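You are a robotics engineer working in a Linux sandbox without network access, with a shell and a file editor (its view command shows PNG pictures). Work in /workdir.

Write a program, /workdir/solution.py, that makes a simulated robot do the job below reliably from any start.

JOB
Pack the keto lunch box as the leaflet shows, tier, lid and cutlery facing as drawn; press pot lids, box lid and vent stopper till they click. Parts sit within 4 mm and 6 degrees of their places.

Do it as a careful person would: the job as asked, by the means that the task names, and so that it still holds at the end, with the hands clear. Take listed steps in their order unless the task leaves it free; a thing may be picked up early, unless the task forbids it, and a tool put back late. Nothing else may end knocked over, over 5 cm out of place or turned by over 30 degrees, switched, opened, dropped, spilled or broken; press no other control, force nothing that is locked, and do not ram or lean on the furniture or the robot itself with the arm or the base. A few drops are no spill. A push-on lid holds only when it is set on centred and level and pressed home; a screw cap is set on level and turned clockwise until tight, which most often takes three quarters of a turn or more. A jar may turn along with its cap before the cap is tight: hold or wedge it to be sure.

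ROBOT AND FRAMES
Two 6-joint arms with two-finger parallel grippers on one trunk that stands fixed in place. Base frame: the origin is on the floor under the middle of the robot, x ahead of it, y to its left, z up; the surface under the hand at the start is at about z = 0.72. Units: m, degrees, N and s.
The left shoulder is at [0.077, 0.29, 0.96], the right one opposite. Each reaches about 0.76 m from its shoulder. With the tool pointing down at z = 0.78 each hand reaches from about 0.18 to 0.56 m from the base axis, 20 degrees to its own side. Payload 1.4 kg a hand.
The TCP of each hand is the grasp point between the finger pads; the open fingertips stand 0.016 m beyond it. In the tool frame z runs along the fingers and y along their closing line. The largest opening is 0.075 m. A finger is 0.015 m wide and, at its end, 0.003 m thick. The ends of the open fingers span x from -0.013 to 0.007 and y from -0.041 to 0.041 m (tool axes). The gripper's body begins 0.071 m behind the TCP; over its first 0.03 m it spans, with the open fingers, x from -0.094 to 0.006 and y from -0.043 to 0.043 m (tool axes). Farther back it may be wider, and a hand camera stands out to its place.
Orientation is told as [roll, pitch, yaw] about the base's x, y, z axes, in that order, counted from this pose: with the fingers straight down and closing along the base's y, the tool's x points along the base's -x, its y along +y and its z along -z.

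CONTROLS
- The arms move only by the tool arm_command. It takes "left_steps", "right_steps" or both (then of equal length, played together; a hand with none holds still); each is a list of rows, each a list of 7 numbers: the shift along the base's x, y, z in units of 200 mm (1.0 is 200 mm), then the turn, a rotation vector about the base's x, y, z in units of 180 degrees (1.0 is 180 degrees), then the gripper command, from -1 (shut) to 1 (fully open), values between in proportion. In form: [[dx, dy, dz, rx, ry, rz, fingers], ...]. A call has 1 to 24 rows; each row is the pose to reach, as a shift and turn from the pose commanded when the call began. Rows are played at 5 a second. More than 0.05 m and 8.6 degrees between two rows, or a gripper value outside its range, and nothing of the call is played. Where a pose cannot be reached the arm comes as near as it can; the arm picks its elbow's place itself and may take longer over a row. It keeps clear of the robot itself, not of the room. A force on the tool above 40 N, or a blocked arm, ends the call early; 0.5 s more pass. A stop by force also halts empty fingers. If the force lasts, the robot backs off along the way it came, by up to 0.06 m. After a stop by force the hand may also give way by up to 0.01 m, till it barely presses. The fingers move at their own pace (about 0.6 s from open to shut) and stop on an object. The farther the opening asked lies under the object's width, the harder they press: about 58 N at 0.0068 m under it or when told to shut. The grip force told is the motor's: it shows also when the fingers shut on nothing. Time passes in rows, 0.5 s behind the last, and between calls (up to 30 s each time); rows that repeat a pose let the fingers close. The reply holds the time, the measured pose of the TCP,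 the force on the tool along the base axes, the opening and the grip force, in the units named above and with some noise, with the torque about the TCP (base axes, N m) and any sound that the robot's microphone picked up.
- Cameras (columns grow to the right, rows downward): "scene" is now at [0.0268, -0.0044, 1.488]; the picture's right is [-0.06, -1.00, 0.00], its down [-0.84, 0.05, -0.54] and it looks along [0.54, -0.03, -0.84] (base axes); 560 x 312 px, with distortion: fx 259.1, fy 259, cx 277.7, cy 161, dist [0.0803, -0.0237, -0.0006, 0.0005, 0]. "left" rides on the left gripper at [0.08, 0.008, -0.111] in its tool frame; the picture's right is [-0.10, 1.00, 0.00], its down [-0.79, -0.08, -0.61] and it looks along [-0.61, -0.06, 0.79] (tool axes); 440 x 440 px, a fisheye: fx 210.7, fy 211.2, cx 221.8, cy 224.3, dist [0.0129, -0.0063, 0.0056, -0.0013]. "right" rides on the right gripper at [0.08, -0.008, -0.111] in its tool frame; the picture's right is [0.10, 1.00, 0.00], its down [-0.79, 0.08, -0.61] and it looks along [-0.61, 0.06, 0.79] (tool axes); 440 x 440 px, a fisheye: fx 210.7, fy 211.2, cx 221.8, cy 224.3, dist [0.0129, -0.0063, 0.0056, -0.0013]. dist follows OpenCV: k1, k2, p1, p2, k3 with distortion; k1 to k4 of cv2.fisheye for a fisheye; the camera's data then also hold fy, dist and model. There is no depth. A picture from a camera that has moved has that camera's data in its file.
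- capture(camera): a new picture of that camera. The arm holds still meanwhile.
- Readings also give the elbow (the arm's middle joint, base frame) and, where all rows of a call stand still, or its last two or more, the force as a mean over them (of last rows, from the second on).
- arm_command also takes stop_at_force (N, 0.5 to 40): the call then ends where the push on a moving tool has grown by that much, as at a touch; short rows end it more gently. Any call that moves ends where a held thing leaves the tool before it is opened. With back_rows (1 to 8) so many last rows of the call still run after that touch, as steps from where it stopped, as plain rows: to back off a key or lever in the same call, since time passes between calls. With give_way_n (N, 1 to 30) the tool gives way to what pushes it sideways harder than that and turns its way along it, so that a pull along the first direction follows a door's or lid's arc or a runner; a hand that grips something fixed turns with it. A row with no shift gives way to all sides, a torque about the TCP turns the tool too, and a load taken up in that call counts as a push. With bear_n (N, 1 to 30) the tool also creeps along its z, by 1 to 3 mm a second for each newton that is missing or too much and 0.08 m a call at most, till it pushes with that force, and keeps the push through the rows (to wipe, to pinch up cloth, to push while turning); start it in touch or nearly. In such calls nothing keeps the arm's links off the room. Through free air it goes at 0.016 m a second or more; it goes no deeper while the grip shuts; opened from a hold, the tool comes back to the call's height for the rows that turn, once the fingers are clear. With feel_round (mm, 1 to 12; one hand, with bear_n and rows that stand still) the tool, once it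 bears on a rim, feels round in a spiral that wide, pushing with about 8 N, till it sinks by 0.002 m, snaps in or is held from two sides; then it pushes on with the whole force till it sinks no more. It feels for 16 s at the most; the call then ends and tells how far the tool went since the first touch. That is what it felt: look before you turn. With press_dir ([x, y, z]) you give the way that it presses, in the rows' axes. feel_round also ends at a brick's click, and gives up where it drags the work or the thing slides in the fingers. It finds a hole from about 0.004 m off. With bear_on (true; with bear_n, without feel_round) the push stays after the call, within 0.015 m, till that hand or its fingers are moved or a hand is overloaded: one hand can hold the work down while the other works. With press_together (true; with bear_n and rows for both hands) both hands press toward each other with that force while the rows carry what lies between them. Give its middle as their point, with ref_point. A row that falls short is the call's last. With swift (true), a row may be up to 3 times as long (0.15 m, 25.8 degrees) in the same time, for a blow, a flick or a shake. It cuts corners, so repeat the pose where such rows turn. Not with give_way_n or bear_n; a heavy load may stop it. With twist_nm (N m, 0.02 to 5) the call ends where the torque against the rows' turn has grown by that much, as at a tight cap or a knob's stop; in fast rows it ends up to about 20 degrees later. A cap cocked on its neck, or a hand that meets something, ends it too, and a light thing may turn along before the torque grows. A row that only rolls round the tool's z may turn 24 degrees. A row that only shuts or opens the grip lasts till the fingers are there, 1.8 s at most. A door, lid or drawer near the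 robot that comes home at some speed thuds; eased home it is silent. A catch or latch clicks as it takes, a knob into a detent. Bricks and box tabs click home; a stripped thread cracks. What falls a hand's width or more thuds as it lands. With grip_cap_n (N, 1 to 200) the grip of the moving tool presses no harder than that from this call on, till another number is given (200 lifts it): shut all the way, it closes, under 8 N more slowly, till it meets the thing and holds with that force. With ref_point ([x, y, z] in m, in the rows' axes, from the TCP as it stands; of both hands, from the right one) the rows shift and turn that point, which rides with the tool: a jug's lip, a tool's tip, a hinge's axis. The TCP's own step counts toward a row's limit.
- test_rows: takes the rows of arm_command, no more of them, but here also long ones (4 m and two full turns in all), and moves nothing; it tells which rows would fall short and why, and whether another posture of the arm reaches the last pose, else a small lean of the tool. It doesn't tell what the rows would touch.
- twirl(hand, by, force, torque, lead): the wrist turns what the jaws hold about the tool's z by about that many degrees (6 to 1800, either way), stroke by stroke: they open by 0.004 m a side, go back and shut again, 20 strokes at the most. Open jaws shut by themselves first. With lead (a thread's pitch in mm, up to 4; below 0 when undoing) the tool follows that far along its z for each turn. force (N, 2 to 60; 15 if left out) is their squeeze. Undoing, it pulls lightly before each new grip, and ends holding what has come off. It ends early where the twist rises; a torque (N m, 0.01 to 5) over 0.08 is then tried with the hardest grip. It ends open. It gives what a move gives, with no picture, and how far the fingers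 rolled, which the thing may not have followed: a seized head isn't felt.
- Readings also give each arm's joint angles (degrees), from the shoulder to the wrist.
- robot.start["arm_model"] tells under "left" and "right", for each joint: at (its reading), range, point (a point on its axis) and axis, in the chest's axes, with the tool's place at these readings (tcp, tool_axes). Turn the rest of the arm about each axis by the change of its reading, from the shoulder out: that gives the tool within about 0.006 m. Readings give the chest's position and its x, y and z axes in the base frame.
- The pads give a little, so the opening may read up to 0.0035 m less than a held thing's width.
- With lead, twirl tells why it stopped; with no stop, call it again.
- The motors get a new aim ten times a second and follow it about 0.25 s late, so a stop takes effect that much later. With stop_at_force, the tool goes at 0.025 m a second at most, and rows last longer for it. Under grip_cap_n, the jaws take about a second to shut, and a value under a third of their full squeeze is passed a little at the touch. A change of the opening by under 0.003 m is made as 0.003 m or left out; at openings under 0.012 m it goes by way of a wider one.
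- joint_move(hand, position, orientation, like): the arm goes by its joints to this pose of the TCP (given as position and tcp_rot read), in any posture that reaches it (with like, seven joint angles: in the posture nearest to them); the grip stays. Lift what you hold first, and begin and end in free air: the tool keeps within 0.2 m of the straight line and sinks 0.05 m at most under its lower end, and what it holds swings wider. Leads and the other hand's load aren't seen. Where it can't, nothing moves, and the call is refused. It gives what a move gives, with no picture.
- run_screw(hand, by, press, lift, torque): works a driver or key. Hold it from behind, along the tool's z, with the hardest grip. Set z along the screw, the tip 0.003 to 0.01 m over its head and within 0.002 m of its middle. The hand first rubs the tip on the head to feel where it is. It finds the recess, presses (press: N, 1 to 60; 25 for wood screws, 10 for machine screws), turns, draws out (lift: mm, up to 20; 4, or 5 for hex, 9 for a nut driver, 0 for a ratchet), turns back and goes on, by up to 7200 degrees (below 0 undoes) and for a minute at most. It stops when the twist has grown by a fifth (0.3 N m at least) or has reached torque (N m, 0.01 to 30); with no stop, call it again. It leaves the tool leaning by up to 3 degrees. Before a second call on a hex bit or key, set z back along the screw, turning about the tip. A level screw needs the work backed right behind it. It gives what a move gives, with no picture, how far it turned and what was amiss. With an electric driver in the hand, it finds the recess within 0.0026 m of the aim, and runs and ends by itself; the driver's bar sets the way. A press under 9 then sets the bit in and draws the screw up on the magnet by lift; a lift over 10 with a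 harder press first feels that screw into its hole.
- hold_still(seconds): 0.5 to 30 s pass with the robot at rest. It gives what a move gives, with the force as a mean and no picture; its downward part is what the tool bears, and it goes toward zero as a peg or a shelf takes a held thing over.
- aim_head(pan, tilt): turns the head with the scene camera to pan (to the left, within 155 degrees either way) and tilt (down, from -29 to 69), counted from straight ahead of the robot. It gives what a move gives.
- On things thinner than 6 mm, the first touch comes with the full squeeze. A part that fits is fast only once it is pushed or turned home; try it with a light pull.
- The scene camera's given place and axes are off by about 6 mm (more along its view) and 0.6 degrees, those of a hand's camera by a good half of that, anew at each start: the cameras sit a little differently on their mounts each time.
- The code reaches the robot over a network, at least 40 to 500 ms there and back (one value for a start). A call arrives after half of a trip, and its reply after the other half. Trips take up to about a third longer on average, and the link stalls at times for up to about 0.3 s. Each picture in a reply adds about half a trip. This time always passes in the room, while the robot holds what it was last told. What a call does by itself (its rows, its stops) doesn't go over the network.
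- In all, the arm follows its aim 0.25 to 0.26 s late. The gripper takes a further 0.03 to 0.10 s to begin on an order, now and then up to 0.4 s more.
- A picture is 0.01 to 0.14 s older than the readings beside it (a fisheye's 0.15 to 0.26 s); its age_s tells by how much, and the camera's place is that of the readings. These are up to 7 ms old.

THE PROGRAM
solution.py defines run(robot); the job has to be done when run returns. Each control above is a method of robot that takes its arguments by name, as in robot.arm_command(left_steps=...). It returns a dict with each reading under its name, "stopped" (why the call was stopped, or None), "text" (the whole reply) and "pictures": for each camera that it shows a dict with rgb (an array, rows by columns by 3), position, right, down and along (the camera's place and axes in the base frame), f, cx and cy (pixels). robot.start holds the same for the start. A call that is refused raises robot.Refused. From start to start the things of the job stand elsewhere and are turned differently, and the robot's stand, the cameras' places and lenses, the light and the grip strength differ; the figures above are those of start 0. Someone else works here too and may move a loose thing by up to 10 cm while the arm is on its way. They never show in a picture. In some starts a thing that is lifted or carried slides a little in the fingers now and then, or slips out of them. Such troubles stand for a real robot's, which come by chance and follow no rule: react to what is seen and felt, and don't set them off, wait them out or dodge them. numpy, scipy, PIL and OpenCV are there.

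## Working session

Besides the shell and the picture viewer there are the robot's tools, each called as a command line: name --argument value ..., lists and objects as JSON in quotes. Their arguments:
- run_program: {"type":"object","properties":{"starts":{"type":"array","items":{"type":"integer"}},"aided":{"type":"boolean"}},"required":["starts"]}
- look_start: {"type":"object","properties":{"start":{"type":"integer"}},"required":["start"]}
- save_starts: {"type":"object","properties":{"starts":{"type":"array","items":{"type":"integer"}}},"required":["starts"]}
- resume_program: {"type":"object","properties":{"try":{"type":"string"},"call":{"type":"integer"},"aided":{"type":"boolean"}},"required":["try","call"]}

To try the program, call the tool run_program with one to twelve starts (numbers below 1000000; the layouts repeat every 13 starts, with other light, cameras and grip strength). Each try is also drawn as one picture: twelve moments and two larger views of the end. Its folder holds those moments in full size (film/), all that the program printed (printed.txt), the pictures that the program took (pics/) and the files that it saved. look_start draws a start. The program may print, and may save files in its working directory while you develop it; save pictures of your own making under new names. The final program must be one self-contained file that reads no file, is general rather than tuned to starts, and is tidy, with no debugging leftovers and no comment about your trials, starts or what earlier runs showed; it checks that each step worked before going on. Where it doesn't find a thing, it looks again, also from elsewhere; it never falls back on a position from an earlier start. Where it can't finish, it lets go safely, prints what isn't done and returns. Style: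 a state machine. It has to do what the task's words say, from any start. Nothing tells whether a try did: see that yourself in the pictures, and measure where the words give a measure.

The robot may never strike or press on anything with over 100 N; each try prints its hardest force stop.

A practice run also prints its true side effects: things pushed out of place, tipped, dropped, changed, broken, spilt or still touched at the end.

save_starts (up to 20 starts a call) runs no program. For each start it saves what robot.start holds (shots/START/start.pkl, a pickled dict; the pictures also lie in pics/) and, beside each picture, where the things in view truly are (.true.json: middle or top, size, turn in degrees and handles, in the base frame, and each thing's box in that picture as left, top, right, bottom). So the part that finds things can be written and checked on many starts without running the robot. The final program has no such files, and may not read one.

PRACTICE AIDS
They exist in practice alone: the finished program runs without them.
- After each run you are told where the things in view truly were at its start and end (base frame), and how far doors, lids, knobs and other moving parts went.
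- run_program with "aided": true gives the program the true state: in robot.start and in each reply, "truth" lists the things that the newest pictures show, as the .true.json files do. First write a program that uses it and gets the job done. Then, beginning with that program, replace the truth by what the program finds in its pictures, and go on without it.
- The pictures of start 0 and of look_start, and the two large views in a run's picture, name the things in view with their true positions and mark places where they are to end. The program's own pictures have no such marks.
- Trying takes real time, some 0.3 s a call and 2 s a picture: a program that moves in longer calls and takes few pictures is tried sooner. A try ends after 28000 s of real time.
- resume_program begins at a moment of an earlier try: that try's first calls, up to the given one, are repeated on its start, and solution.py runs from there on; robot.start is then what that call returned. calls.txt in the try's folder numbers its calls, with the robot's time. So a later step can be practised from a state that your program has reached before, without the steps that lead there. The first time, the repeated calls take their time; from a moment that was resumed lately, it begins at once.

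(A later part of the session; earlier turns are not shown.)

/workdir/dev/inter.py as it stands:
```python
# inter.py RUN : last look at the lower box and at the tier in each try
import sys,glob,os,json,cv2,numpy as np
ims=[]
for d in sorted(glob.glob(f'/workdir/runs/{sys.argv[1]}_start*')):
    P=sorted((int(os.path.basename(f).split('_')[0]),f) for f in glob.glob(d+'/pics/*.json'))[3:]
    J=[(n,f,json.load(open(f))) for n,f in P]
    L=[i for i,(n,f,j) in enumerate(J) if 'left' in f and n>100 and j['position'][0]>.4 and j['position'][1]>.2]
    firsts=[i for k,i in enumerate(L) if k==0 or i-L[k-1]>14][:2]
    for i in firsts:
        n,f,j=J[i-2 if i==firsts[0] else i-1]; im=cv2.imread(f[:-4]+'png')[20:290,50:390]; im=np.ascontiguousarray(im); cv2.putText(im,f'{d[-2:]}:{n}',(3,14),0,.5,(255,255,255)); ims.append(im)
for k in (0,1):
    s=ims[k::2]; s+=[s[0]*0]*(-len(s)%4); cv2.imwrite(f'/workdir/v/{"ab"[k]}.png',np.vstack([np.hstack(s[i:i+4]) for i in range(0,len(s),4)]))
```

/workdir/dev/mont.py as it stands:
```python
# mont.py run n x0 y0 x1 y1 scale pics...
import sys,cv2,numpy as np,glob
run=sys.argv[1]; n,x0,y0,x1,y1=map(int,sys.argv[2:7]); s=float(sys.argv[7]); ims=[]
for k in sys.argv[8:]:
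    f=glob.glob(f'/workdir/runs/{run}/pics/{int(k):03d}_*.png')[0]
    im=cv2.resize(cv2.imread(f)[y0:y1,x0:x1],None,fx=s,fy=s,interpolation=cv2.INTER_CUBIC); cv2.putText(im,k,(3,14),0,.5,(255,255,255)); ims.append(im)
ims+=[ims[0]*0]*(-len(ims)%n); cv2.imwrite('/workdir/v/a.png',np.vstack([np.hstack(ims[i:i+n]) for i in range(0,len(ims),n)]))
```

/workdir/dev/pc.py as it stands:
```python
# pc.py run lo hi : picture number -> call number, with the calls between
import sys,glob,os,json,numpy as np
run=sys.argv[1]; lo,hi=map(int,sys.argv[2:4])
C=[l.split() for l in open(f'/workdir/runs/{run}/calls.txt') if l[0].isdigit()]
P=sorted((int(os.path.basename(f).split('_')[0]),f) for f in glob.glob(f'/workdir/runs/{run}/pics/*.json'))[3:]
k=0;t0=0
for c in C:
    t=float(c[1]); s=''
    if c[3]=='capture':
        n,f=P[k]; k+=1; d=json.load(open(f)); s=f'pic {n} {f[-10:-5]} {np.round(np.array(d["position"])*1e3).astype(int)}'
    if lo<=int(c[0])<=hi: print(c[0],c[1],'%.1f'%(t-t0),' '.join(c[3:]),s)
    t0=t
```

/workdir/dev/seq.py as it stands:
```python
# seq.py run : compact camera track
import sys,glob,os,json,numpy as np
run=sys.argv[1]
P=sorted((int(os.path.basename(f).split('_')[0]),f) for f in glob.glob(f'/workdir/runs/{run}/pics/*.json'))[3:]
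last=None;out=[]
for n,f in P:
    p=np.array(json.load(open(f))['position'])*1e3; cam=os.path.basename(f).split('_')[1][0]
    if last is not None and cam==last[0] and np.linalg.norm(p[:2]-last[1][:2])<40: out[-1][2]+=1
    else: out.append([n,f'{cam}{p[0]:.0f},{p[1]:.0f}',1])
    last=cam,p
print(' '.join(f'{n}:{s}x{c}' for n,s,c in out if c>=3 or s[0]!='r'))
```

run_program --starts '[98,99,100,101,102,103,104,105,106,107,108,109]' --aided false

```text
start 98: the program ran to its end; ended at 2843 s after 812 calls; force stops 0; side effects: none; picture: runs/034_start98/film.png
truly, at the start (base frame, m): upper tier middle [0.579, 0.208, 0.752], turned -2.0 degrees; dip pot middle [0.56, -0.394, 0.748], turned -90.0 degrees; hard boiled egg middle [0.56, -0.242, 0.758], turned -90.0 degrees; hard boiled egg middle [0.56, -0.318, 0.758], turned -90.0 degrees; dip pot middle [0.56, -0.47, 0.748], turned -90.0 degrees; waxed cheese round middle [0.637, -0.242, 0.737], turned -90.0 degrees; waxed cheese round middle [0.637, -0.318, 0.737], turned -90.0 degrees; almond cup middle [0.475, -0.56, 0.742], turned -90.0 degrees; lunch fork middle [0.388, 0.028, 0.739], turned -90.0 degrees; lunch spoon middle [0.388, -0.128, 0.739], turned -90.0 degrees; divider middle [0.446, 0.002, 0.758], turned -90.0 degrees; divider middle [0.486, 0.002, 0.758], turned -90.0 degrees; ice pack middle [0.475, -0.442, 0.737], turned 0.0 degrees; egg cradle middle [0.474, -0.28, 0.752], turned 0.0 degrees; olive cup middle [0.555, -0.56, 0.742], turned -90.0 degrees; blueberry cup middle [0.635, -0.56, 0.742], turned -90.0 degrees
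truly, at the end (base frame, m): upper tier middle [0.337, -0.378, 0.81], turned -90.0 degrees; lunch fork middle [0.292, -0.377, 0.848], turned -91.0 degrees; lunch spoon middle [0.382, -0.378, 0.848], turned -91.0 degrees; lunch box lid middle [0.337, -0.378, 0.843], turned -91.0 degrees; vent stopper middle [0.336, -0.474, 0.847], turned -139.0 degrees; lunch box middle [0.338, -0.377, 0.756], turned -90.0 degrees; snack board middle [0.555, -0.4, 0.73], turned -90.0 degrees; lid board middle [0.582, 0.302, 0.724], turned -92.0 degrees

start 99: the program ran to its end; ended at 2322 s after 714 calls; force stops 0; side effects: none; picture: runs/034_start99/film.png
truly, at the start (base frame, m): upper tier middle [0.54, 0.2, 0.752], turned -1.0 degrees; dip pot middle [0.527, -0.401, 0.748], turned -87.0 degrees; hard boiled egg middle [0.518, -0.25, 0.758], turned -87.0 degrees; hard boiled egg middle [0.522, -0.325, 0.758], turned -87.0 degrees; dip pot middle [0.532, -0.477, 0.748], turned -87.0 degrees; waxed cheese round middle [0.595, -0.245, 0.737], turned -87.0 degrees; waxed cheese round middle [0.599, -0.321, 0.737], turned -87.0 degrees; almond cup middle [0.452, -0.572, 0.742], turned -87.0 degrees; lunch fork middle [0.388, 0.028, 0.739], turned -90.0 degrees; lunch spoon middle [0.388, -0.128, 0.739], turned -90.0 degrees; divider middle [0.446, 0.002, 0.758], turned -90.0 degrees; divider middle [0.486, 0.002, 0.758], turned -90.0 degrees; ice pack middle [0.445, -0.454, 0.737], turned 3.0 degrees; egg cradle middle [0.434, -0.293, 0.752], turned 3.0 degrees; olive cup middle [0.532, -0.567, 0.742], turned -87.0 degrees; blueberry cup middle [0.612, -0.562, 0.742], turned -87.0 degrees
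truly, at the end (base frame, m): upper tier middle [0.298, -0.396, 0.81], turned -90.0 degrees; lunch fork middle [0.251, -0.395, 0.848], turned -91.0 degrees; lunch spoon middle [0.343, -0.395, 0.848], turned -90.0 degrees; lunch box lid middle [0.298, -0.396, 0.843], turned -90.0 degrees; vent stopper middle [0.297, -0.492, 0.847], turned -150.0 degrees; lunch box middle [0.298, -0.397, 0.756], turned -90.0 degrees; snack board middle [0.522, -0.408, 0.73], turned -87.0 degrees; lid board middle [0.542, 0.294, 0.724], turned -91.0 degrees

start 100: the program ran to its end; ended at 2380 s after 739 calls; force stops 0; side effects: none; picture: runs/034_start100/film.png
truly, at the start (base frame, m): upper tier middle [0.56, 0.199, 0.752], turned 1.0 degrees; dip pot middle [0.543, -0.402, 0.748], turned -90.0 degrees; hard boiled egg middle [0.544, -0.25, 0.758], turned -90.0 degrees; hard boiled egg middle [0.543, -0.326, 0.758], turned -90.0 degrees; dip pot middle [0.543, -0.478, 0.748], turned -90.0 degrees; waxed cheese round middle [0.621, -0.25, 0.737], turned -90.0 degrees; waxed cheese round middle [0.62, -0.326, 0.737], turned -90.0 degrees; almond cup middle [0.458, -0.568, 0.742], turned -90.0 degrees; lunch fork middle [0.388, 0.028, 0.739], turned -90.0 degrees; lunch spoon middle [0.388, -0.128, 0.739], turned -90.0 degrees; divider middle [0.446, 0.003, 0.758], turned -90.0 degrees; divider middle [0.486, 0.003, 0.758], turned -90.0 degrees; ice pack middle [0.458, -0.45, 0.737], turned 0.0 degrees; egg cradle middle [0.458, -0.288, 0.752], turned 0.0 degrees; olive cup middle [0.538, -0.568, 0.742], turned -90.0 degrees; blueberry cup middle [0.618, -0.568, 0.742], turned -90.0 degrees
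truly, at the end (base frame, m): upper tier middle [0.325, -0.373, 0.81], turned -90.0 degrees; lunch fork middle [0.278, -0.373, 0.848], turned -90.0 degrees; lunch spoon middle [0.371, -0.373, 0.848], turned -90.0 degrees; lunch box lid middle [0.325, -0.373, 0.843], turned -90.0 degrees; vent stopper middle [0.325, -0.469, 0.847], turned -149.0 degrees; lunch box middle [0.325, -0.373, 0.756], turned -90.0 degrees; snack board middle [0.538, -0.408, 0.73], turned -90.0 degrees; lid board middle [0.558, 0.293, 0.724], turned -89.0 degrees

start 101: the program ran to its end; ended at 2401 s after 707 calls; force stops 0; side effects: none; picture: runs/034_start101/film.png
truly, at the start (base frame, m): upper tier middle [0.539, 0.214, 0.752], turned 5.0 degrees; dip pot middle [0.56, -0.394, 0.748], turned -90.0 degrees; hard boiled egg middle [0.56, -0.242, 0.758], turned -90.0 degrees; hard boiled egg middle [0.56, -0.318, 0.758], turned -90.0 degrees; dip pot middle [0.56, -0.47, 0.748], turned -90.0 degrees; waxed cheese round middle [0.637, -0.242, 0.737], turned -90.0 degrees; waxed cheese round middle [0.637, -0.318, 0.737], turned -90.0 degrees; almond cup middle [0.475, -0.56, 0.742], turned -90.0 degrees; lunch fork middle [0.388, 0.028, 0.739], turned -90.0 degrees; lunch spoon middle [0.388, -0.128, 0.739], turned -90.0 degrees; divider middle [0.446, 0.002, 0.758], turned -90.0 degrees; divider middle [0.486, 0.002, 0.758], turned -90.0 degrees; ice pack middle [0.475, -0.442, 0.737], turned 0.0 degrees; egg cradle middle [0.474, -0.28, 0.752], turned 0.0 degrees; olive cup middle [0.555, -0.56, 0.742], turned -90.0 degrees; blueberry cup middle [0.635, -0.56, 0.742], turned -90.0 degrees
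truly, at the end (base frame, m): upper tier middle [0.338, -0.373, 0.81], turned -90.0 degrees; lunch fork middle [0.292, -0.373, 0.848], turned -90.0 degrees; lunch spoon middle [0.383, -0.373, 0.848], turned -90.0 degrees; lunch box lid middle [0.338, -0.373, 0.843], turned -90.0 degrees; vent stopper middle [0.338, -0.469, 0.847], turned -150.0 degrees; lunch box middle [0.337, -0.374, 0.756], turned -90.0 degrees; snack board middle [0.555, -0.4, 0.73], turned -90.0 degrees; lid board middle [0.531, 0.308, 0.724], turned -85.0 degrees

start 102: the program ran to its end; ended at 2251 s after 749 calls; force stops 0; side effects: none; picture: runs/034_start102/film.png
truly, at the start (base frame, m): upper tier middle [0.562, 0.21, 0.752], turned -2.0 degrees; dip pot middle [0.56, -0.394, 0.748], turned -90.0 degrees; hard boiled egg middle [0.56, -0.242, 0.758], turned -90.0 degrees; hard boiled egg middle [0.56, -0.318, 0.758], turned -90.0 degrees; dip pot middle [0.56, -0.47, 0.748], turned -90.0 degrees; waxed cheese round middle [0.637, -0.242, 0.737], turned -90.0 degrees; waxed cheese round middle [0.637, -0.318, 0.737], turned -90.0 degrees; almond cup middle [0.475, -0.56, 0.742], turned -90.0 degrees; lunch fork middle [0.388, 0.028, 0.739], turned -90.0 degrees; lunch spoon middle [0.388, -0.128, 0.739], turned -90.0 degrees; divider middle [0.446, 0.002, 0.758], turned -90.0 degrees; divider middle [0.486, 0.002, 0.758], turned -90.0 degrees; ice pack middle [0.475, -0.442, 0.737], turned 0.0 degrees; egg cradle middle [0.474, -0.28, 0.752], turned 0.0 degrees; olive cup middle [0.555, -0.56, 0.742], turned -90.0 degrees; blueberry cup middle [0.635, -0.56, 0.742], turned -90.0 degrees
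truly, at the end (base frame, m): upper tier middle [0.337, -0.377, 0.81], turned -90.0 degrees; lunch fork middle [0.29, -0.376, 0.848], turned -90.0 degrees; lunch spoon middle [0.382, -0.376, 0.848], turned -90.0 degrees; lunch box lid middle [0.337, -0.377, 0.843], turned -90.0 degrees; vent stopper middle [0.336, -0.473, 0.847], turned -149.0 degrees; lunch box middle [0.336, -0.377, 0.756], turned -90.0 degrees; snack board middle [0.555, -0.4, 0.73], turned -90.0 degrees; lid board middle [0.566, 0.304, 0.724], turned -92.0 degrees

start 103: the program ran to its end; ended at 2307 s after 723 calls; force stops 0; side effects: none; picture: runs/034_start103/film.png
truly, at the start (base frame, m): upper tier middle [0.55, 0.204, 0.752], turned -1.0 degrees; dip pot middle [0.566, -0.401, 0.748], turned -91.0 degrees; hard boiled egg middle [0.569, -0.249, 0.758], turned -91.0 degrees; hard boiled egg middle [0.567, -0.325, 0.758], turned -91.0 degrees; dip pot middle [0.564, -0.477, 0.748], turned -91.0 degrees; waxed cheese round middle [0.646, -0.251, 0.737], turned -91.0 degrees; waxed cheese round middle [0.644, -0.327, 0.737], turned -91.0 degrees; almond cup middle [0.478, -0.565, 0.742], turned -91.0 degrees; lunch fork middle [0.388, 0.028, 0.739], turned -90.0 degrees; lunch spoon middle [0.388, -0.128, 0.739], turned -90.0 degrees; divider middle [0.446, 0.002, 0.758], turned -90.0 degrees; divider middle [0.486, 0.002, 0.758], turned -90.0 degrees; ice pack middle [0.48, -0.447, 0.737], turned -1.0 degrees; egg cradle middle [0.482, -0.285, 0.752], turned -1.0 degrees; olive cup middle [0.558, -0.567, 0.742], turned -91.0 degrees; blueberry cup middle [0.638, -0.568, 0.742], turned -91.0 degrees
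truly, at the end (base frame, m): upper tier middle [0.338, -0.374, 0.81], turned -90.0 degrees; lunch fork middle [0.292, -0.375, 0.848], turned -90.0 degrees; lunch spoon middle [0.384, -0.376, 0.848], turned -91.0 degrees; lunch box lid middle [0.338, -0.374, 0.843], turned -91.0 degrees; vent stopper middle [0.336, -0.47, 0.847], turned -139.0 degrees; lunch box middle [0.338, -0.374, 0.756], turned -91.0 degrees; snack board middle [0.561, -0.407, 0.73], turned -91.0 degrees; lid board middle [0.552, 0.298, 0.724], turned -91.0 degrees

start 104: the program ran to its end; ended at 2213 s after 719 calls; force stops 0; side effects: none; picture: runs/034_start104/film.png
truly, at the start (base frame, m): upper tier middle [0.549, 0.213, 0.752], turned -5.0 degrees; dip pot middle [0.56, -0.394, 0.748], turned -90.0 degrees; hard boiled egg middle [0.56, -0.242, 0.758], turned -90.0 degrees; hard boiled egg middle [0.56, -0.318, 0.758], turned -90.0 degrees; dip pot middle [0.56, -0.47, 0.748], turned -90.0 degrees; waxed cheese round middle [0.637, -0.242, 0.737], turned -90.0 degrees; waxed cheese round middle [0.637, -0.318, 0.737], turned -90.0 degrees; almond cup middle [0.475, -0.56, 0.742], turned -90.0 degrees; lunch fork middle [0.388, 0.028, 0.739], turned -90.0 degrees; lunch spoon middle [0.388, -0.128, 0.739], turned -90.0 degrees; divider middle [0.446, 0.002, 0.758], turned -90.0 degrees; divider middle [0.486, 0.002, 0.758], turned -90.0 degrees; ice pack middle [0.475, -0.442, 0.737], turned 0.0 degrees; egg cradle middle [0.474, -0.28, 0.752], turned 0.0 degrees; olive cup middle [0.555, -0.56, 0.742], turned -90.0 degrees; blueberry cup middle [0.635, -0.56, 0.742], turned -90.0 degrees
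truly, at the end (base frame, m): upper tier middle [0.328, -0.376, 0.81], turned -90.0 degrees; lunch fork middle [0.281, -0.376, 0.848], turned -90.0 degrees; lunch spoon middle [0.374, -0.377, 0.848], turned -90.0 degrees; lunch box lid middle [0.328, -0.376, 0.843], turned -90.0 degrees; vent stopper middle [0.327, -0.472, 0.847], turned -139.0 degrees; lunch box middle [0.328, -0.377, 0.756], turned -90.0 degrees; snack board middle [0.555, -0.4, 0.73], turned -90.0 degrees; lid board middle [0.556, 0.306, 0.724], turned -95.0 degrees

start 105: the program ran to its end; ended at 2475 s after 763 calls; force stops 0; side effects: none; picture: runs/034_start105/film.png
truly, at the start (base frame, m): upper tier middle [0.566, 0.215, 0.752], turned -9.0 degrees; dip pot middle [0.56, -0.394, 0.748], turned -90.0 degrees; hard boiled egg middle [0.56, -0.242, 0.758], turned -90.0 degrees; hard boiled egg middle [0.56, -0.318, 0.758], turned -90.0 degrees; dip pot middle [0.56, -0.47, 0.748], turned -90.0 degrees; waxed cheese round middle [0.637, -0.242, 0.737], turned -90.0 degrees; waxed cheese round middle [0.637, -0.318, 0.737], turned -90.0 degrees; almond cup middle [0.475, -0.56, 0.742], turned -90.0 degrees; lunch fork middle [0.388, 0.028, 0.739], turned -90.0 degrees; lunch spoon middle [0.388, -0.128, 0.739], turned -90.0 degrees; divider middle [0.446, 0.002, 0.758], turned -90.0 degrees; divider middle [0.486, 0.002, 0.758], turned -90.0 degrees; ice pack middle [0.475, -0.442, 0.737], turned 0.0 degrees; egg cradle middle [0.474, -0.28, 0.752], turned 0.0 degrees; olive cup middle [0.555, -0.56, 0.742], turned -90.0 degrees; blueberry cup middle [0.635, -0.56, 0.742], turned -90.0 degrees
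truly, at the end (base frame, m): upper tier middle [0.329, -0.38, 0.81], turned -91.0 degrees; lunch fork middle [0.283, -0.378, 0.848], turned -91.0 degrees; lunch spoon middle [0.374, -0.381, 0.848], turned -91.0 degrees; lunch box lid middle [0.329, -0.38, 0.843], turned -91.0 degrees; vent stopper middle [0.328, -0.476, 0.847], turned -138.0 degrees; lunch box middle [0.33, -0.379, 0.756], turned -91.0 degrees; snack board middle [0.555, -0.4, 0.73], turned -90.0 degrees; lid board middle [0.58, 0.308, 0.724], turned -99.0 degrees

start 106: the program ran to its end; ended at 2417 s after 759 calls; force stops 0; side effects: none; picture: runs/034_start106/film.png
truly, at the start (base frame, m): upper tier middle [0.575, 0.214, 0.752], turned 6.0 degrees; dip pot middle [0.56, -0.394, 0.748], turned -90.0 degrees; hard boiled egg middle [0.56, -0.242, 0.758], turned -90.0 degrees; hard boiled egg middle [0.56, -0.318, 0.758], turned -90.0 degrees; dip pot middle [0.56, -0.47, 0.748], turned -90.0 degrees; waxed cheese round middle [0.637, -0.242, 0.737], turned -90.0 degrees; waxed cheese round middle [0.637, -0.318, 0.737], turned -90.0 degrees; almond cup middle [0.475, -0.56, 0.742], turned -90.0 degrees; lunch fork middle [0.388, 0.028, 0.739], turned -90.0 degrees; lunch spoon middle [0.388, -0.128, 0.739], turned -90.0 degrees; divider middle [0.446, 0.002, 0.758], turned -90.0 degrees; divider middle [0.486, 0.002, 0.758], turned -90.0 degrees; ice pack middle [0.475, -0.442, 0.737], turned 0.0 degrees; egg cradle middle [0.474, -0.28, 0.752], turned 0.0 degrees; olive cup middle [0.555, -0.56, 0.742], turned -90.0 degrees; blueberry cup middle [0.635, -0.56, 0.742], turned -90.0 degrees
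truly, at the end (base frame, m): upper tier middle [0.335, -0.375, 0.81], turned -91.0 degrees; lunch fork middle [0.288, -0.374, 0.848], turned -91.0 degrees; lunch spoon middle [0.38, -0.376, 0.848], turned -90.0 degrees; lunch box lid middle [0.335, -0.375, 0.843], turned -91.0 degrees; vent stopper middle [0.334, -0.471, 0.847], turned -139.0 degrees; lunch box middle [0.335, -0.376, 0.756], turned -91.0 degrees; snack board middle [0.555, -0.4, 0.73], turned -90.0 degrees; lid board middle [0.566, 0.308, 0.724], turned -84.0 degrees

start 107: the program ran to its end; ended at 2269 s after 734 calls; force stops 0; side effects: none; picture: runs/034_start107/film.png
truly, at the start (base frame, m): upper tier middle [0.549, 0.196, 0.752], turned -1.0 degrees; dip pot middle [0.56, -0.394, 0.748], turned -90.0 degrees; hard boiled egg middle [0.56, -0.242, 0.758], turned -90.0 degrees; hard boiled egg middle [0.56, -0.318, 0.758], turned -90.0 degrees; dip pot middle [0.56, -0.47, 0.748], turned -90.0 degrees; waxed cheese round middle [0.637, -0.242, 0.737], turned -90.0 degrees; waxed cheese round middle [0.637, -0.318, 0.737], turned -90.0 degrees; almond cup middle [0.475, -0.56, 0.742], turned -90.0 degrees; lunch fork middle [0.388, 0.028, 0.739], turned -90.0 degrees; lunch spoon middle [0.388, -0.128, 0.739], turned -90.0 degrees; divider middle [0.446, 0.002, 0.758], turned -90.0 degrees; divider middle [0.486, 0.002, 0.758], turned -90.0 degrees; ice pack middle [0.475, -0.442, 0.737], turned 0.0 degrees; egg cradle middle [0.474, -0.28, 0.752], turned 0.0 degrees; olive cup middle [0.555, -0.56, 0.742], turned -90.0 degrees; blueberry cup middle [0.635, -0.56, 0.742], turned -90.0 degrees
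truly, at the end (base frame, m): upper tier middle [0.331, -0.377, 0.81], turned -91.0 degrees; lunch fork middle [0.284, -0.377, 0.848], turned -91.0 degrees; lunch spoon middle [0.376, -0.378, 0.848], turned -91.0 degrees; lunch box lid middle [0.331, -0.377, 0.843], turned -91.0 degrees; vent stopper middle [0.329, -0.473, 0.847], turned -139.0 degrees; lunch box middle [0.331, -0.377, 0.756], turned -91.0 degrees; snack board middle [0.555, -0.4, 0.73], turned -90.0 degrees; lid board middle [0.55, 0.29, 0.724], turned -91.0 degrees

start 108: the program ran to its end; ended at 2434 s after 752 calls; force stops 0; side effects: none; picture: runs/034_start108/film.png
truly, at the start (base frame, m): upper tier middle [0.543, 0.211, 0.752], turned -5.0 degrees; dip pot middle [0.551, -0.397, 0.748], turned -90.0 degrees; hard boiled egg middle [0.551, -0.245, 0.758], turned -90.0 degrees; hard boiled egg middle [0.551, -0.321, 0.758], turned -90.0 degrees; dip pot middle [0.551, -0.473, 0.748], turned -90.0 degrees; waxed cheese round middle [0.628, -0.245, 0.737], turned -90.0 degrees; waxed cheese round middle [0.628, -0.321, 0.737], turned -90.0 degrees; almond cup middle [0.465, -0.563, 0.742], turned -90.0 degrees; lunch fork middle [0.388, 0.028, 0.739], turned -90.0 degrees; lunch spoon middle [0.388, -0.128, 0.739], turned -90.0 degrees; divider middle [0.446, 0.002, 0.758], turned -90.0 degrees; divider middle [0.486, 0.002, 0.758], turned -90.0 degrees; ice pack middle [0.466, -0.445, 0.737], turned 0.0 degrees; egg cradle middle [0.465, -0.283, 0.752], turned 0.0 degrees; olive cup middle [0.545, -0.563, 0.742], turned -90.0 degrees; blueberry cup middle [0.625, -0.563, 0.742], turned -90.0 degrees
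truly, at the end (base frame, m): upper tier middle [0.332, -0.372, 0.81], turned -90.0 degrees; lunch fork middle [0.285, -0.371, 0.848], turned -90.0 degrees; lunch spoon middle [0.377, -0.371, 0.848], turned -90.0 degrees; lunch box lid middle [0.332, -0.372, 0.843], turned -90.0 degrees; vent stopper middle [0.331, -0.468, 0.847], turned -151.0 degrees; lunch box middle [0.333, -0.373, 0.756], turned -90.0 degrees; snack board middle [0.546, -0.403, 0.73], turned -90.0 degrees; lid board middle [0.551, 0.305, 0.724], turned -95.0 degrees

start 109: the program ran to its end; ended at 2964 s after 864 calls; force stops 0; side effects: none; picture: runs/034_start109/film.png
truly, at the start (base frame, m): upper tier middle [0.579, 0.209, 0.752], turned 4.0 degrees; dip pot middle [0.56, -0.394, 0.748], turned -90.0 degrees; hard boiled egg middle [0.56, -0.242, 0.758], turned -90.0 degrees; hard boiled egg middle [0.56, -0.318, 0.758], turned -90.0 degrees; dip pot middle [0.56, -0.47, 0.748], turned -90.0 degrees; waxed cheese round middle [0.637, -0.242, 0.737], turned -90.0 degrees; waxed cheese round middle [0.637, -0.318, 0.737], turned -90.0 degrees; almond cup middle [0.475, -0.56, 0.742], turned -90.0 degrees; lunch fork middle [0.388, 0.028, 0.739], turned -90.0 degrees; lunch spoon middle [0.388, -0.128, 0.739], turned -90.0 degrees; divider middle [0.446, 0.002, 0.758], turned -90.0 degrees; divider middle [0.486, 0.002, 0.758], turned -90.0 degrees; ice pack middle [0.475, -0.442, 0.737], turned 0.0 degrees; egg cradle middle [0.474, -0.28, 0.752], turned 0.0 degrees; olive cup middle [0.555, -0.56, 0.742], turned -90.0 degrees; blueberry cup middle [0.635, -0.56, 0.742], turned -90.0 degrees
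truly, at the end (base frame, m): upper tier middle [0.331, -0.374, 0.81], turned -90.0 degrees; almond cup middle [0.331, -0.296, 0.809], turned -20.0 degrees; lunch fork middle [0.284, -0.375, 0.848], turned -91.0 degrees; lunch spoon middle [0.377, -0.374, 0.848], turned -90.0 degrees; lunch box lid middle [0.331, -0.374, 0.843], turned -90.0 degrees; vent stopper middle [0.33, -0.47, 0.847], turned -139.0 degrees; lunch box middle [0.331, -0.375, 0.756], turned -90.0 degrees; snack board middle [0.556, -0.401, 0.73], turned -90.0 degrees
```

```bash
cd /workdir; cmp solution.py /tmp/final_c.py && echo same; for s in $(seq 98 109); do echo "== $s: $(cat runs/034_start$s/printed.txt | tr '\n' ' ')"; timeout 100 python3 dev/seq.py 034_start$s; done; timeout 200 python3 dev/inter.py 034
```

```text
same
== 98: 
4:s28,14x1 8:l397,373x1 11:l408,224x1 29:r481,-175x4 48:r207,-509x5 73:r385,-292x4 85:r335,-292x6 112:r466,-354x4 126:r245,-446x5 150:r436,-383x4 162:r254,-327x4 182:r556,-538x4 197:r253,-247x5 213:r445,-326x4 225:r262,-381x4 243:r476,-190x3 262:r474,-184x4 275:r208,-384x4 295:r504,-328x4 308:r250,-418x4 328:r511,-272x4 342:r322,-334x4 364:r510,-384x4 376:r241,-56x8 400:r286,-302x8 429:r512,-432x5 444:r236,-57x4 459:r283,-20x4 472:r235,-292x7 496:r446,-84x4 508:r254,-344x4 532:r488,-107x4 543:r230,-427x4 567:l468,301x4 578:l362,147x4 593:r357,-44x4 610:r419,-468x3 624:r379,-584x4 636:r280,-237x5 655:r438,-501x4 666:r226,-344x4 685:r496,-516x4 697:r230,-376x4 721:l461,413x4 732:l283,153x4 748:r277,-30x4 762:r342,-450x6 783:r376,-182x3 794:r275,-446x5 814:r386,-206x5 826:r388,-455x4 847:r385,-56x4 860:r297,-458x4
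== 99: 
4:s26,-7x1 8:l395,371x1 11:l396,216x1 24:r482,-185x4 40:r179,-538x4 57:r348,-313x4 72:r285,-309x5 90:r423,-366x5 105:r210,-471x4 123:r509,-344x5 139:r354,-258x4 157:r552,-407x4 169:r212,-273x5 185:r405,-322x4 198:r218,-411x4 213:r473,-209x4 228:r204,-409x4 243:r477,-338x4 255:r214,-470x4 270:r594,-180x4 284:r219,-530x4 304:r480,-392x4 316:r250,-55x4 330:r272,-22x5 344:r331,-243x6 364:r486,-442x4 376:r244,-62x4 390:r273,-21x4 401:r225,-256x8 424:r460,-92x5 437:r207,-371x4 458:r501,-93x4 468:r205,-452x4 491:l445,285x4 502:l355,137x4 516:r368,-38x4 532:r390,-475x3 545:r357,-581x4 556:r234,-263x5 570:r417,-518x4 582:r187,-371x4 600:r488,-508x4 612:r260,-348x4 628:l433,394x4 639:l277,137x4 654:r291,-30x4 670:r314,-464x7 692:r372,-189x4 702:r236,-459x5 721:r403,-195x4 732:r358,-460x4 750:r381,-62x4 763:r266,-463x4
== 100: 
4:s31,-13x1 8:l396,372x1 11:l406,225x1 24:r487,-180x4 38:r205,-523x4 55:r365,-303x4 68:r300,-287x4 89:r433,-358x4 101:r226,-453x4 119:r515,-345x4 132:r369,-231x4 148:r544,-396x4 160:r221,-244x5 176:r426,-340x4 188:r243,-390x5 206:r473,-202x4 218:r208,-390x4 233:r498,-344x4 245:r235,-453x4 265:r498,-266x4 277:r290,-335x5 303:r492,-401x4 314:r249,-40x8 340:r270,-306x8 369:r493,-453x4 382:r245,-49x4 395:r274,-10x4 406:r212,-295x7 430:r455,-73x4 441:r232,-349x4 463:r497,-95x4 473:r214,-433x4 496:l455,289x4 507:l365,135x4 522:r359,-29x4 537:r415,-456x3 551:r364,-571x5 564:r252,-240x5 580:r416,-523x4 593:r215,-354x4 609:r479,-514x4 622:r242,-353x4 643:l447,400x4 654:l290,142x4 669:r282,-14x4 684:r338,-438x7 707:r383,-181x4 718:r253,-441x6 741:r395,-184x4 754:r385,-435x4 775:r379,-43x4 786:r292,-437x4
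== 101: 
4:s14,14x1 8:l393,371x1 11:l408,218x1 24:r482,-178x4 42:r215,-505x4 59:r383,-288x4 72:r335,-293x5 89:r468,-357x4 101:r241,-441x5 122:r437,-382x4 135:r255,-322x4 155:r548,-553x4 170:r238,-248x5 187:r443,-324x4 199:r258,-380x4 216:r458,-268x4 229:r207,-379x4 248:r504,-328x4 261:r247,-418x4 277:r513,-274x4 291:r324,-334x4 308:r510,-383x4 319:r243,-52x4 333:r276,-34x4 343:r285,-299x7 366:r511,-436x4 377:r241,-55x4 391:r300,-23x4 401:r233,-277x8 424:r446,-90x4 436:r249,-339x5 461:r486,-112x4 472:r227,-423x4 493:l440,290x4 503:l352,123x4 517:r351,-44x4 530:r411,-468x3 543:r371,-572x4 554:r278,-232x5 569:r448,-508x4 580:r221,-340x4 600:r503,-522x4 613:r233,-375x4 631:l429,404x4 641:l274,121x4 655:r274,-30x4 670:r334,-448x6 689:r378,-189x4 700:r273,-442x5 718:r387,-206x4 729:r382,-454x4 746:r381,-58x4 757:r290,-451x4
== 102: 
4:s32,13x1 8:l399,371x1 11:l408,221x1 23:r483,-177x4 37:r212,-515x4 54:r386,-294x4 67:r322,-289x4 84:r459,-351x4 99:r243,-451x4 115:r436,-389x6 131:r256,-330x4 149:r595,-400x4 163:r234,-255x5 179:r443,-331x4 191:r256,-387x4 209:r456,-255x4 222:r205,-388x4 238:r507,-331x4 254:r249,-451x4 272:r509,-254x4 283:r310,-330x4 305:r509,-388x4 316:r236,-54x4 329:r254,-26x4 340:r284,-307x6 362:r509,-436x4 374:r230,-56x4 388:r264,-14x4 398:r226,-295x7 423:r454,-80x4 434:r251,-349x4 457:r495,-101x4 467:r229,-432x5 495:l462,300x4 507:l364,145x6 524:r360,-36x4 540:r424,-463x3 554:r377,-579x4 567:r270,-243x5 583:r435,-506x4 594:r219,-368x5 615:r510,-503x4 627:r225,-379x4 650:l450,414x4 661:l287,142x4 676:r285,-23x4 692:r347,-445x6 713:r377,-181x5 727:r274,-440x6 748:r394,-200x4 760:r394,-448x4 781:r390,-47x4 794:r304,-448x4
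== 103: 
4:s34,-10x1 8:l395,371x1 11:l405,226x1 25:r526,13x4 39:r257,-312x4 57:r397,-289x5 70:r338,-283x4 87:r480,-353x4 99:r246,-438x4 116:r446,-384x4 129:r260,-320x4 146:r453,-438x4 161:r331,-415x4 178:r457,-328x4 190:r262,-375x4 206:r580,-181x4 218:r236,-375x4 234:r517,-332x4 246:r253,-410x4 265:r516,-280x4 277:r347,-324x4 295:r516,-384x4 305:r239,-61x4 319:r279,-38x4 330:r293,-299x7 353:r514,-432x5 366:r237,-64x4 379:r278,-15x4 391:r239,-285x7 414:r455,-96x4 425:r249,-336x4 447:r497,-123x4 457:r220,-414x4 478:l456,294x4 489:l362,144x4 503:r364,-47x5 519:r422,-462x3 532:r528,-487x4 543:r288,-233x5 560:r430,-543x4 571:r220,-357x4 591:r501,-517x5 604:r221,-385x4 626:l442,406x4 636:l285,149x5 653:r289,-31x4 667:r346,-445x6 687:r389,-176x4 699:r273,-432x5 719:r397,-208x4 730:r392,-451x5 755:r387,-64x4 768:r302,-449x5
== 104: 
3:s27,-3x1 7:l394,372x1 10:l402,222x1 22:r476,-177x4 36:r207,-501x4 53:r388,-286x4 66:r327,-284x5 83:r468,-347x4 95:r238,-440x4 113:r433,-378x4 125:r244,-325x4 142:r589,-410x4 155:r262,-245x5 174:r447,-323x4 187:r251,-379x4 206:r595,-313x4 219:r218,-382x4 235:r505,-322x4 249:r242,-414x4 272:r501,-270x4 285:r332,-321x4 304:r509,-376x4 315:r249,-74x4 329:r271,-40x4 340:r280,-300x6 360:r504,-446x4 371:r247,-78x4 385:r267,-18x4 396:r226,-288x7 419:r454,-93x4 429:r236,-342x4 453:r493,-119x4 466:r207,-421x4 487:l459,306x4 499:l358,138x4 513:r358,-47x4 528:r414,-460x3 540:r369,-536x4 552:r278,-218x5 567:r426,-512x4 581:r212,-360x4 598:r500,-509x4 610:r223,-370x4 626:l445,419x4 636:l280,145x4 652:r284,-31x4 667:r338,-443x6 687:r388,-177x4 699:r260,-435x5 718:r397,-205x4 731:r384,-448x4 752:r385,-62x4 764:r294,-450x4
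== 105: 
4:s25,4x1 8:l395,371x1 11:l405,217x1 23:r484,-171x4 40:r210,-503x4 57:r391,-284x4 70:r326,-288x5 87:r470,-345x4 103:r237,-440x4 127:r434,-372x4 139:r245,-324x4 156:r595,-411x4 170:r244,-271x5 188:r445,-319x4 200:r252,-383x4 221:r595,-314x4 235:r219,-383x4 251:r507,-322x6 267:r246,-440x6 296:r506,-270x4 309:r337,-328x4 331:r508,-373x4 342:r254,-77x5 356:r274,-42x4 367:r284,-300x6 387:r505,-443x4 399:r252,-79x5 413:r275,-19x4 424:r229,-290x8 450:r454,-92x5 462:r238,-342x4 485:r495,-112x4 496:r216,-420x4 518:l470,319x4 528:l367,138x4 542:r357,-45x4 557:r414,-464x3 570:r372,-549x5 583:r283,-223x7 603:r449,-471x4 617:r214,-359x5 638:r502,-506x4 653:r225,-372x4 673:l468,432x4 683:l289,154x5 701:r287,-33x4 716:r338,-446x6 736:r388,-175x4 746:r262,-433x5 766:r397,-205x4 777:r386,-451x4 797:r385,-60x4 812:r296,-448x4
== 106: 
3:s27,-2x1 7:l396,374x1 10:l410,216x1 22:r475,-185x3 39:r217,-508x4 56:r391,-297x4 69:r328,-288x6 91:r466,-348x4 105:r246,-448x4 124:r440,-386x4 137:r257,-329x4 153:r451,-440x4 167:r314,-179x4 183:r451,-331x4 196:r260,-385x4 214:r463,-257x4 227:r206,-404x4 242:r510,-334x4 256:r246,-420x4 278:r497,-257x4 291:r336,-320x5 314:r506,-386x4 325:r251,-67x4 339:r275,-36x5 350:r289,-306x8 379:r509,-433x4 391:r249,-73x4 404:r287,-22x4 416:r237,-269x9 443:r464,-97x5 456:r249,-347x4 481:r504,-123x4 491:r219,-425x4 516:l465,285x4 527:l354,123x4 540:r374,-47x4 556:r429,-464x3 572:r503,-469x4 583:r278,-238x5 600:r442,-485x4 613:r217,-365x4 632:r513,-501x4 645:r213,-393x4 666:l446,402x4 679:l272,120x4 692:r295,-31x4 707:r352,-444x6 728:r394,-188x4 740:r268,-440x5 759:r402,-199x4 772:r399,-440x4 794:r394,-62x4 806:r309,-449x4
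== 107: 
4:s22,-7x1 8:l396,370x1 11:l401,216x1 23:r482,-180x5 38:r210,-509x4 55:r387,-290x4 68:r323,-288x5 86:r466,-351x4 98:r239,-445x4 118:r432,-382x5 131:r244,-328x5 151:r598,-408x4 165:r249,-246x5 182:r446,-328x4 195:r254,-382x4 211:r553,-165x4 224:r217,-384x4 239:r507,-328x4 251:r242,-419x4 267:r515,-273x4 280:r310,-330x4 300:r514,-383x4 310:r239,-56x9 336:r280,-302x8 363:r515,-432x3 370:r475,-554x4 382:r236,-61x4 395:r271,-17x4 406:r230,-280x9 432:r455,-93x4 446:r238,-346x4 467:r496,-114x4 477:r217,-426x4 506:l454,279x4 516:l352,131x4 531:r360,-45x4 546:r416,-464x3 559:r384,-587x4 570:r271,-240x5 585:r452,-485x4 599:r210,-363x4 614:r499,-516x4 627:r226,-377x4 644:l444,392x4 655:l276,130x4 668:r286,-31x4 684:r341,-446x6 703:r374,-184x4 716:r269,-446x6 737:r398,-204x4 750:r389,-449x4 771:r392,-54x4 782:r296,-454x4
== 108: 
4:s26,5x1 8:l395,372x1 11:l402,217x1 24:r485,-174x4 40:r211,-510x4 57:r370,-289x4 70:r328,-294x5 86:r458,-362x5 99:r232,-443x5 122:r424,-389x4 136:r247,-318x5 162:r525,-560x4 176:r234,-247x5 194:r431,-329x4 206:r247,-379x4 223:r515,-326x4 235:r214,-379x4 250:r504,-330x4 263:r246,-443x4 284:r503,-252x4 297:r318,-344x5 319:r223,-478x7 346:r504,-387x4 358:r244,-50x9 384:r274,-297x7 406:r505,-442x4 418:r240,-53x4 431:r267,-15x4 442:r221,-288x7 465:r437,-86x4 476:r240,-340x4 498:r482,-106x4 509:r221,-423x4 531:l454,300x4 541:l357,143x4 557:r344,-38x4 571:r401,-468x3 584:r363,-555x4 595:r274,-234x5 611:r433,-516x4 622:r220,-341x4 637:r500,-506x4 652:r225,-375x4 671:l447,413x4 682:l282,147x4 696:r266,-23x4 711:r323,-450x7 733:r382,-184x4 743:r262,-444x5 762:r382,-203x4 773:r371,-455x4 790:r378,-46x4 801:r279,-455x4
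== 109: 
4:s39,5x1 8:l395,370x1 11:l402,220x1 23:r484,-184x4 38:r213,-511x4 55:r388,-294x4 68:r322,-287x5 87:r463,-354x4 99:r239,-447x4 121:r438,-389x4 134:r252,-328x4 151:r588,-418x5 165:r261,-248x5 180:r446,-311x4 192:r255,-387x4 205:l329,17x1 208:r253,-387x4 222:r552,-169x4 234:r219,-385x4 251:r507,-336x4 265:r242,-421x4 287:r512,-259x4 299:r308,-326x5 324:r504,-388x4 336:r235,-57x4 350:r255,-28x4 361:r282,-306x7 386:r510,-438x4 397:r229,-60x4 411:r265,-16x4 422:r227,-297x7 448:r459,-96x4 459:r239,-351x4 481:r502,-115x5 492:r214,-427x4 517:l469,285x4 529:l354,156x5 544:r364,-42x4 559:r419,-460x3 574:r244,-289x6 600:r505,-478x5 614:r269,-236x5 632:r448,-490x4 644:r216,-344x4 660:r502,-500x3 693:r538,-480x6 726:r498,-500x4 738:r220,-374x4 758:l445,392x4 770:l277,155x4 784:r289,-22x4 802:r342,-445x3 810:l332,15x1 813:r342,-445x6 834:r374,-190x3 845:r266,-446x6 866:r400,-199x4 877:r388,-444x5 901:r396,-58x5 914:r299,-451x4
```

View /workdir/v/a.png

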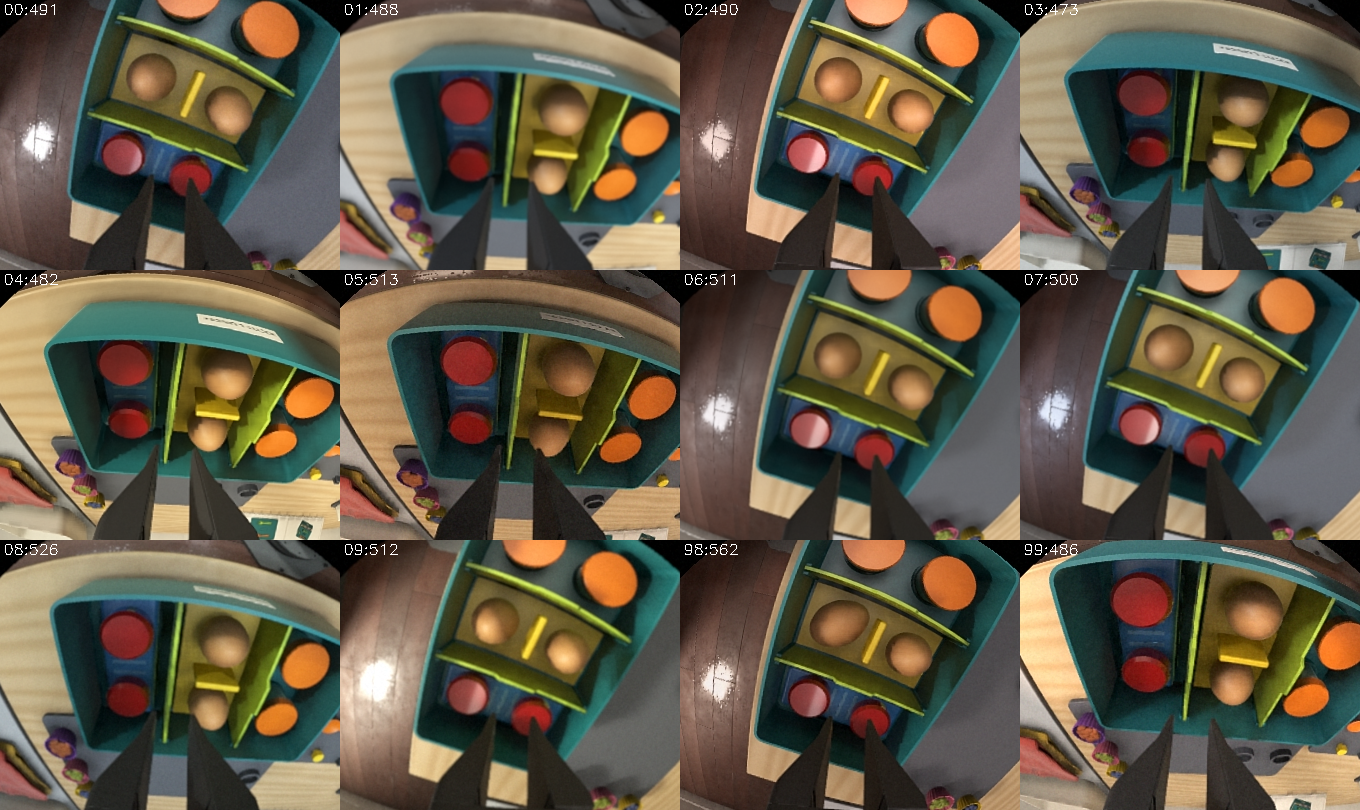

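View /workdir/v/b.png

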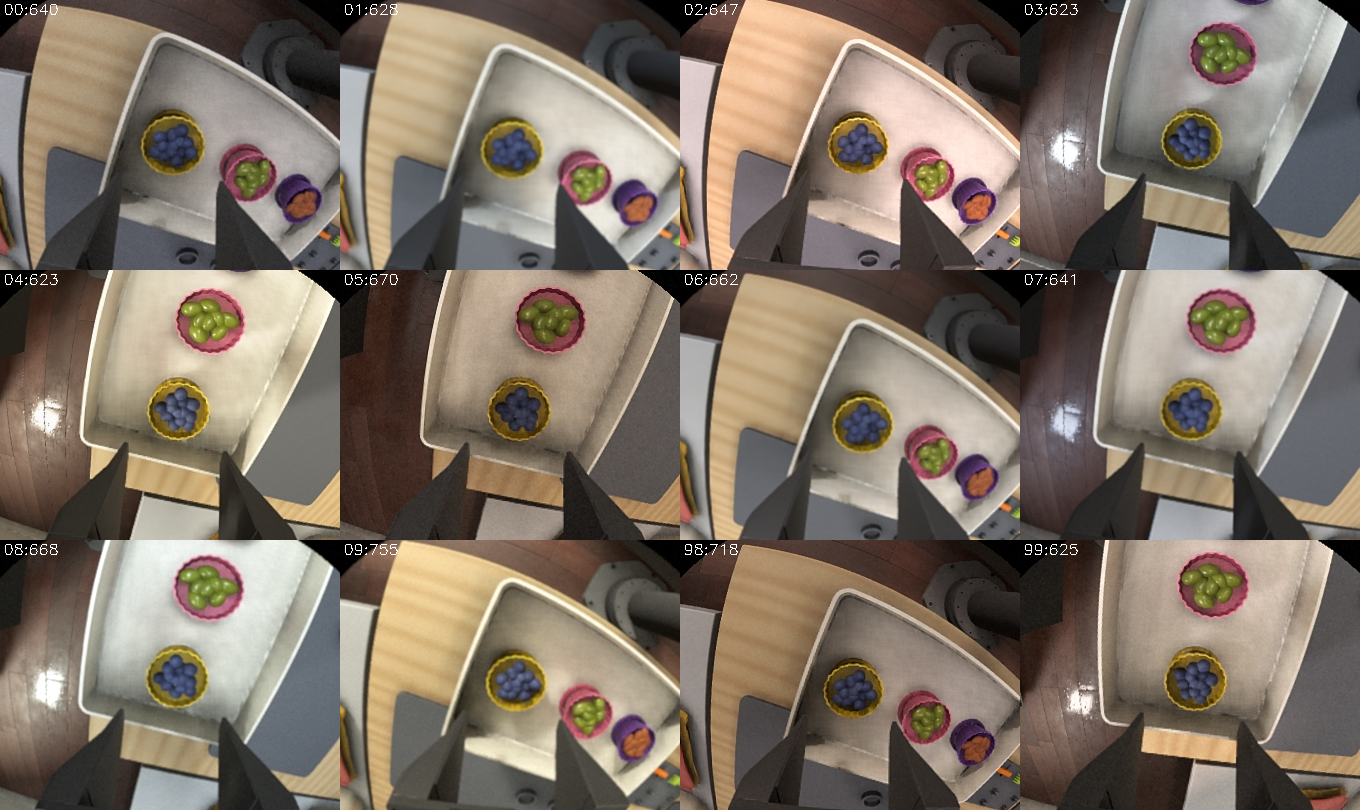

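View /workdir/runs/034_start109/film.png

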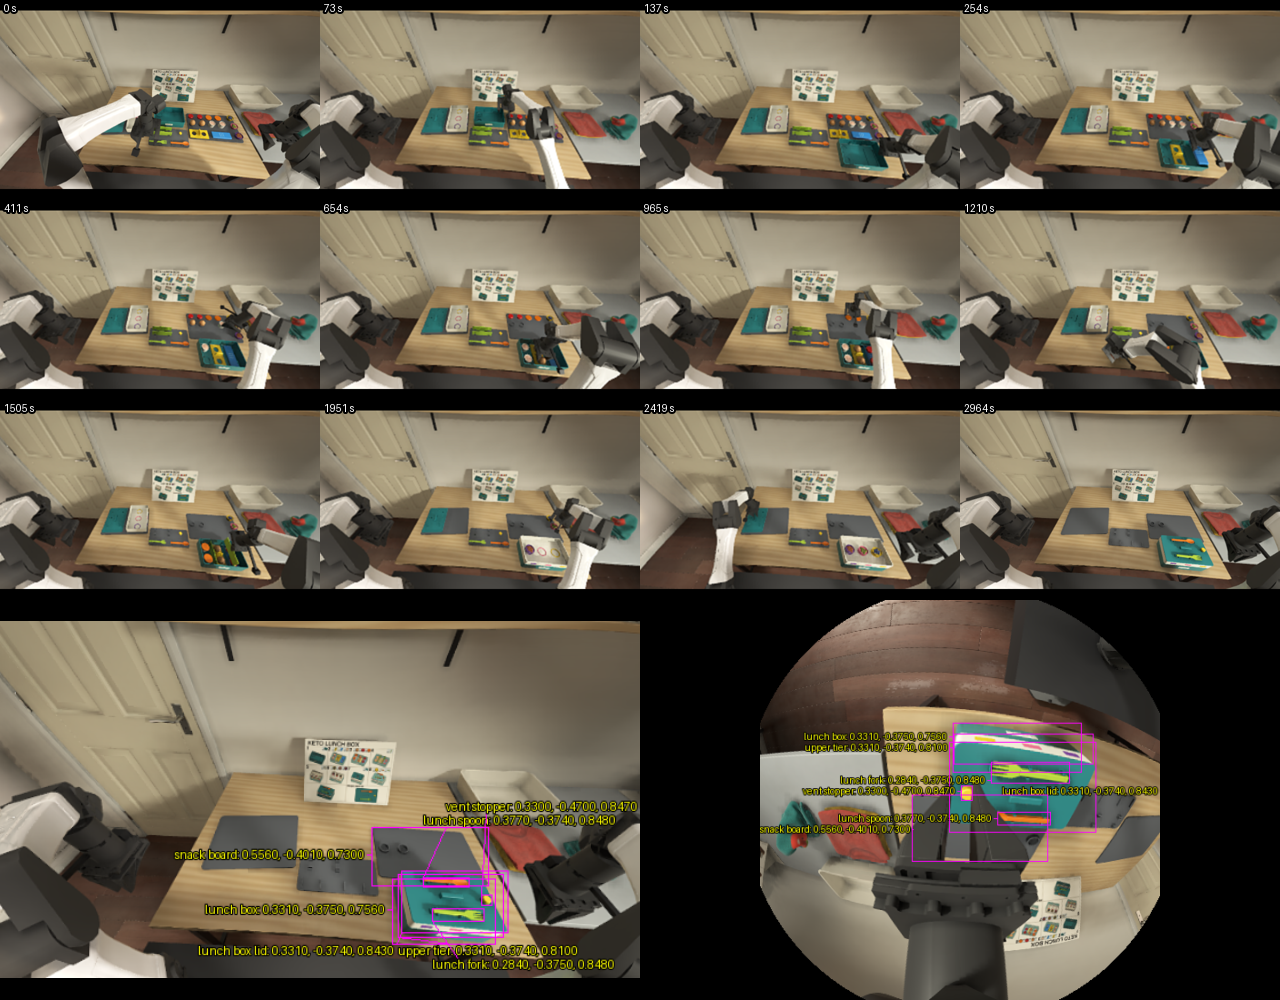

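```bash
cd /workdir && P=$(ls runs/034_start98/pics/*.png | xargs -n1 basename | awk -F_ '$1>=241 && $1<=294 {print $1+0}' | tr '\n' ' '); echo $P; python3 dev/mont.py 034_start98 5 70 20 370 320 0.9 $P 562 565 2>&1 | tail -1; cp v/a.png v/b.png; python3 dev/pc.py 034_start98 215 275 | grep -v "arm_command $" | head -40; P=$(ls runs/034_start109/pics/*.png | xargs -n1 basename | awk -F_ '($1>=556 && $1<=600)||($1>=658 && $1<=740) {print $1+0}' | tr '\n' ' '); echo $P; python3 dev/mont.py 034_start109 8 50 0 390 340 0.55 $P
```

```text
241 243 245 249 260 262 265 270 273 275 279 285 290 293
IndexError: list index out of range
218 769.6 0.5 capture pic 260 right [ 449 -260  936]
220 781.5 0.4 capture pic 262 right [ 474 -184  938]
222 788.2 0.4 capture pic 265 right [ 483 -186  907]
227 805.1 0.3 capture pic 270 right [ 485 -187  867]
230 813.3 0.4 capture pic 273 right [ 472 -190  942]
232 819.2 0.3 capture pic 275 right [ 208 -384  951]
235 831.9 0.4 capture pic 279 right [ 208 -385  870]
241 861.7 0.4 capture pic 285 right [ 207 -386  860]
246 873.0 0.3 capture pic 290 right [ 201 -383  928]
248 878.7 0.4 capture pic 293 right [ 269 -318  944]
250 892.0 0.4 capture pic 295 right [ 504 -328  890]
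253 904.1 0.4 capture pic 298 right [ 507 -325  819]
257 914.9 0.3 capture pic 302 right [ 506 -326  801]
260 922.9 0.3 capture pic 305 right [ 499 -326  883]
262 928.4 0.4 capture pic 308 right [ 250 -418  891]
265 941.2 0.4 capture pic 311 right [ 248 -422  824]
271 971.2 0.3 capture pic 317 right [ 248 -424  818]
559 561 566 569 571 574 577 580 586 588 593 595 597 600 658 660 662 668 678 680 682 684 686 688 690 693 695 705 707 711 724 726 728 733 736 738
```

View /workdir/v/b.png

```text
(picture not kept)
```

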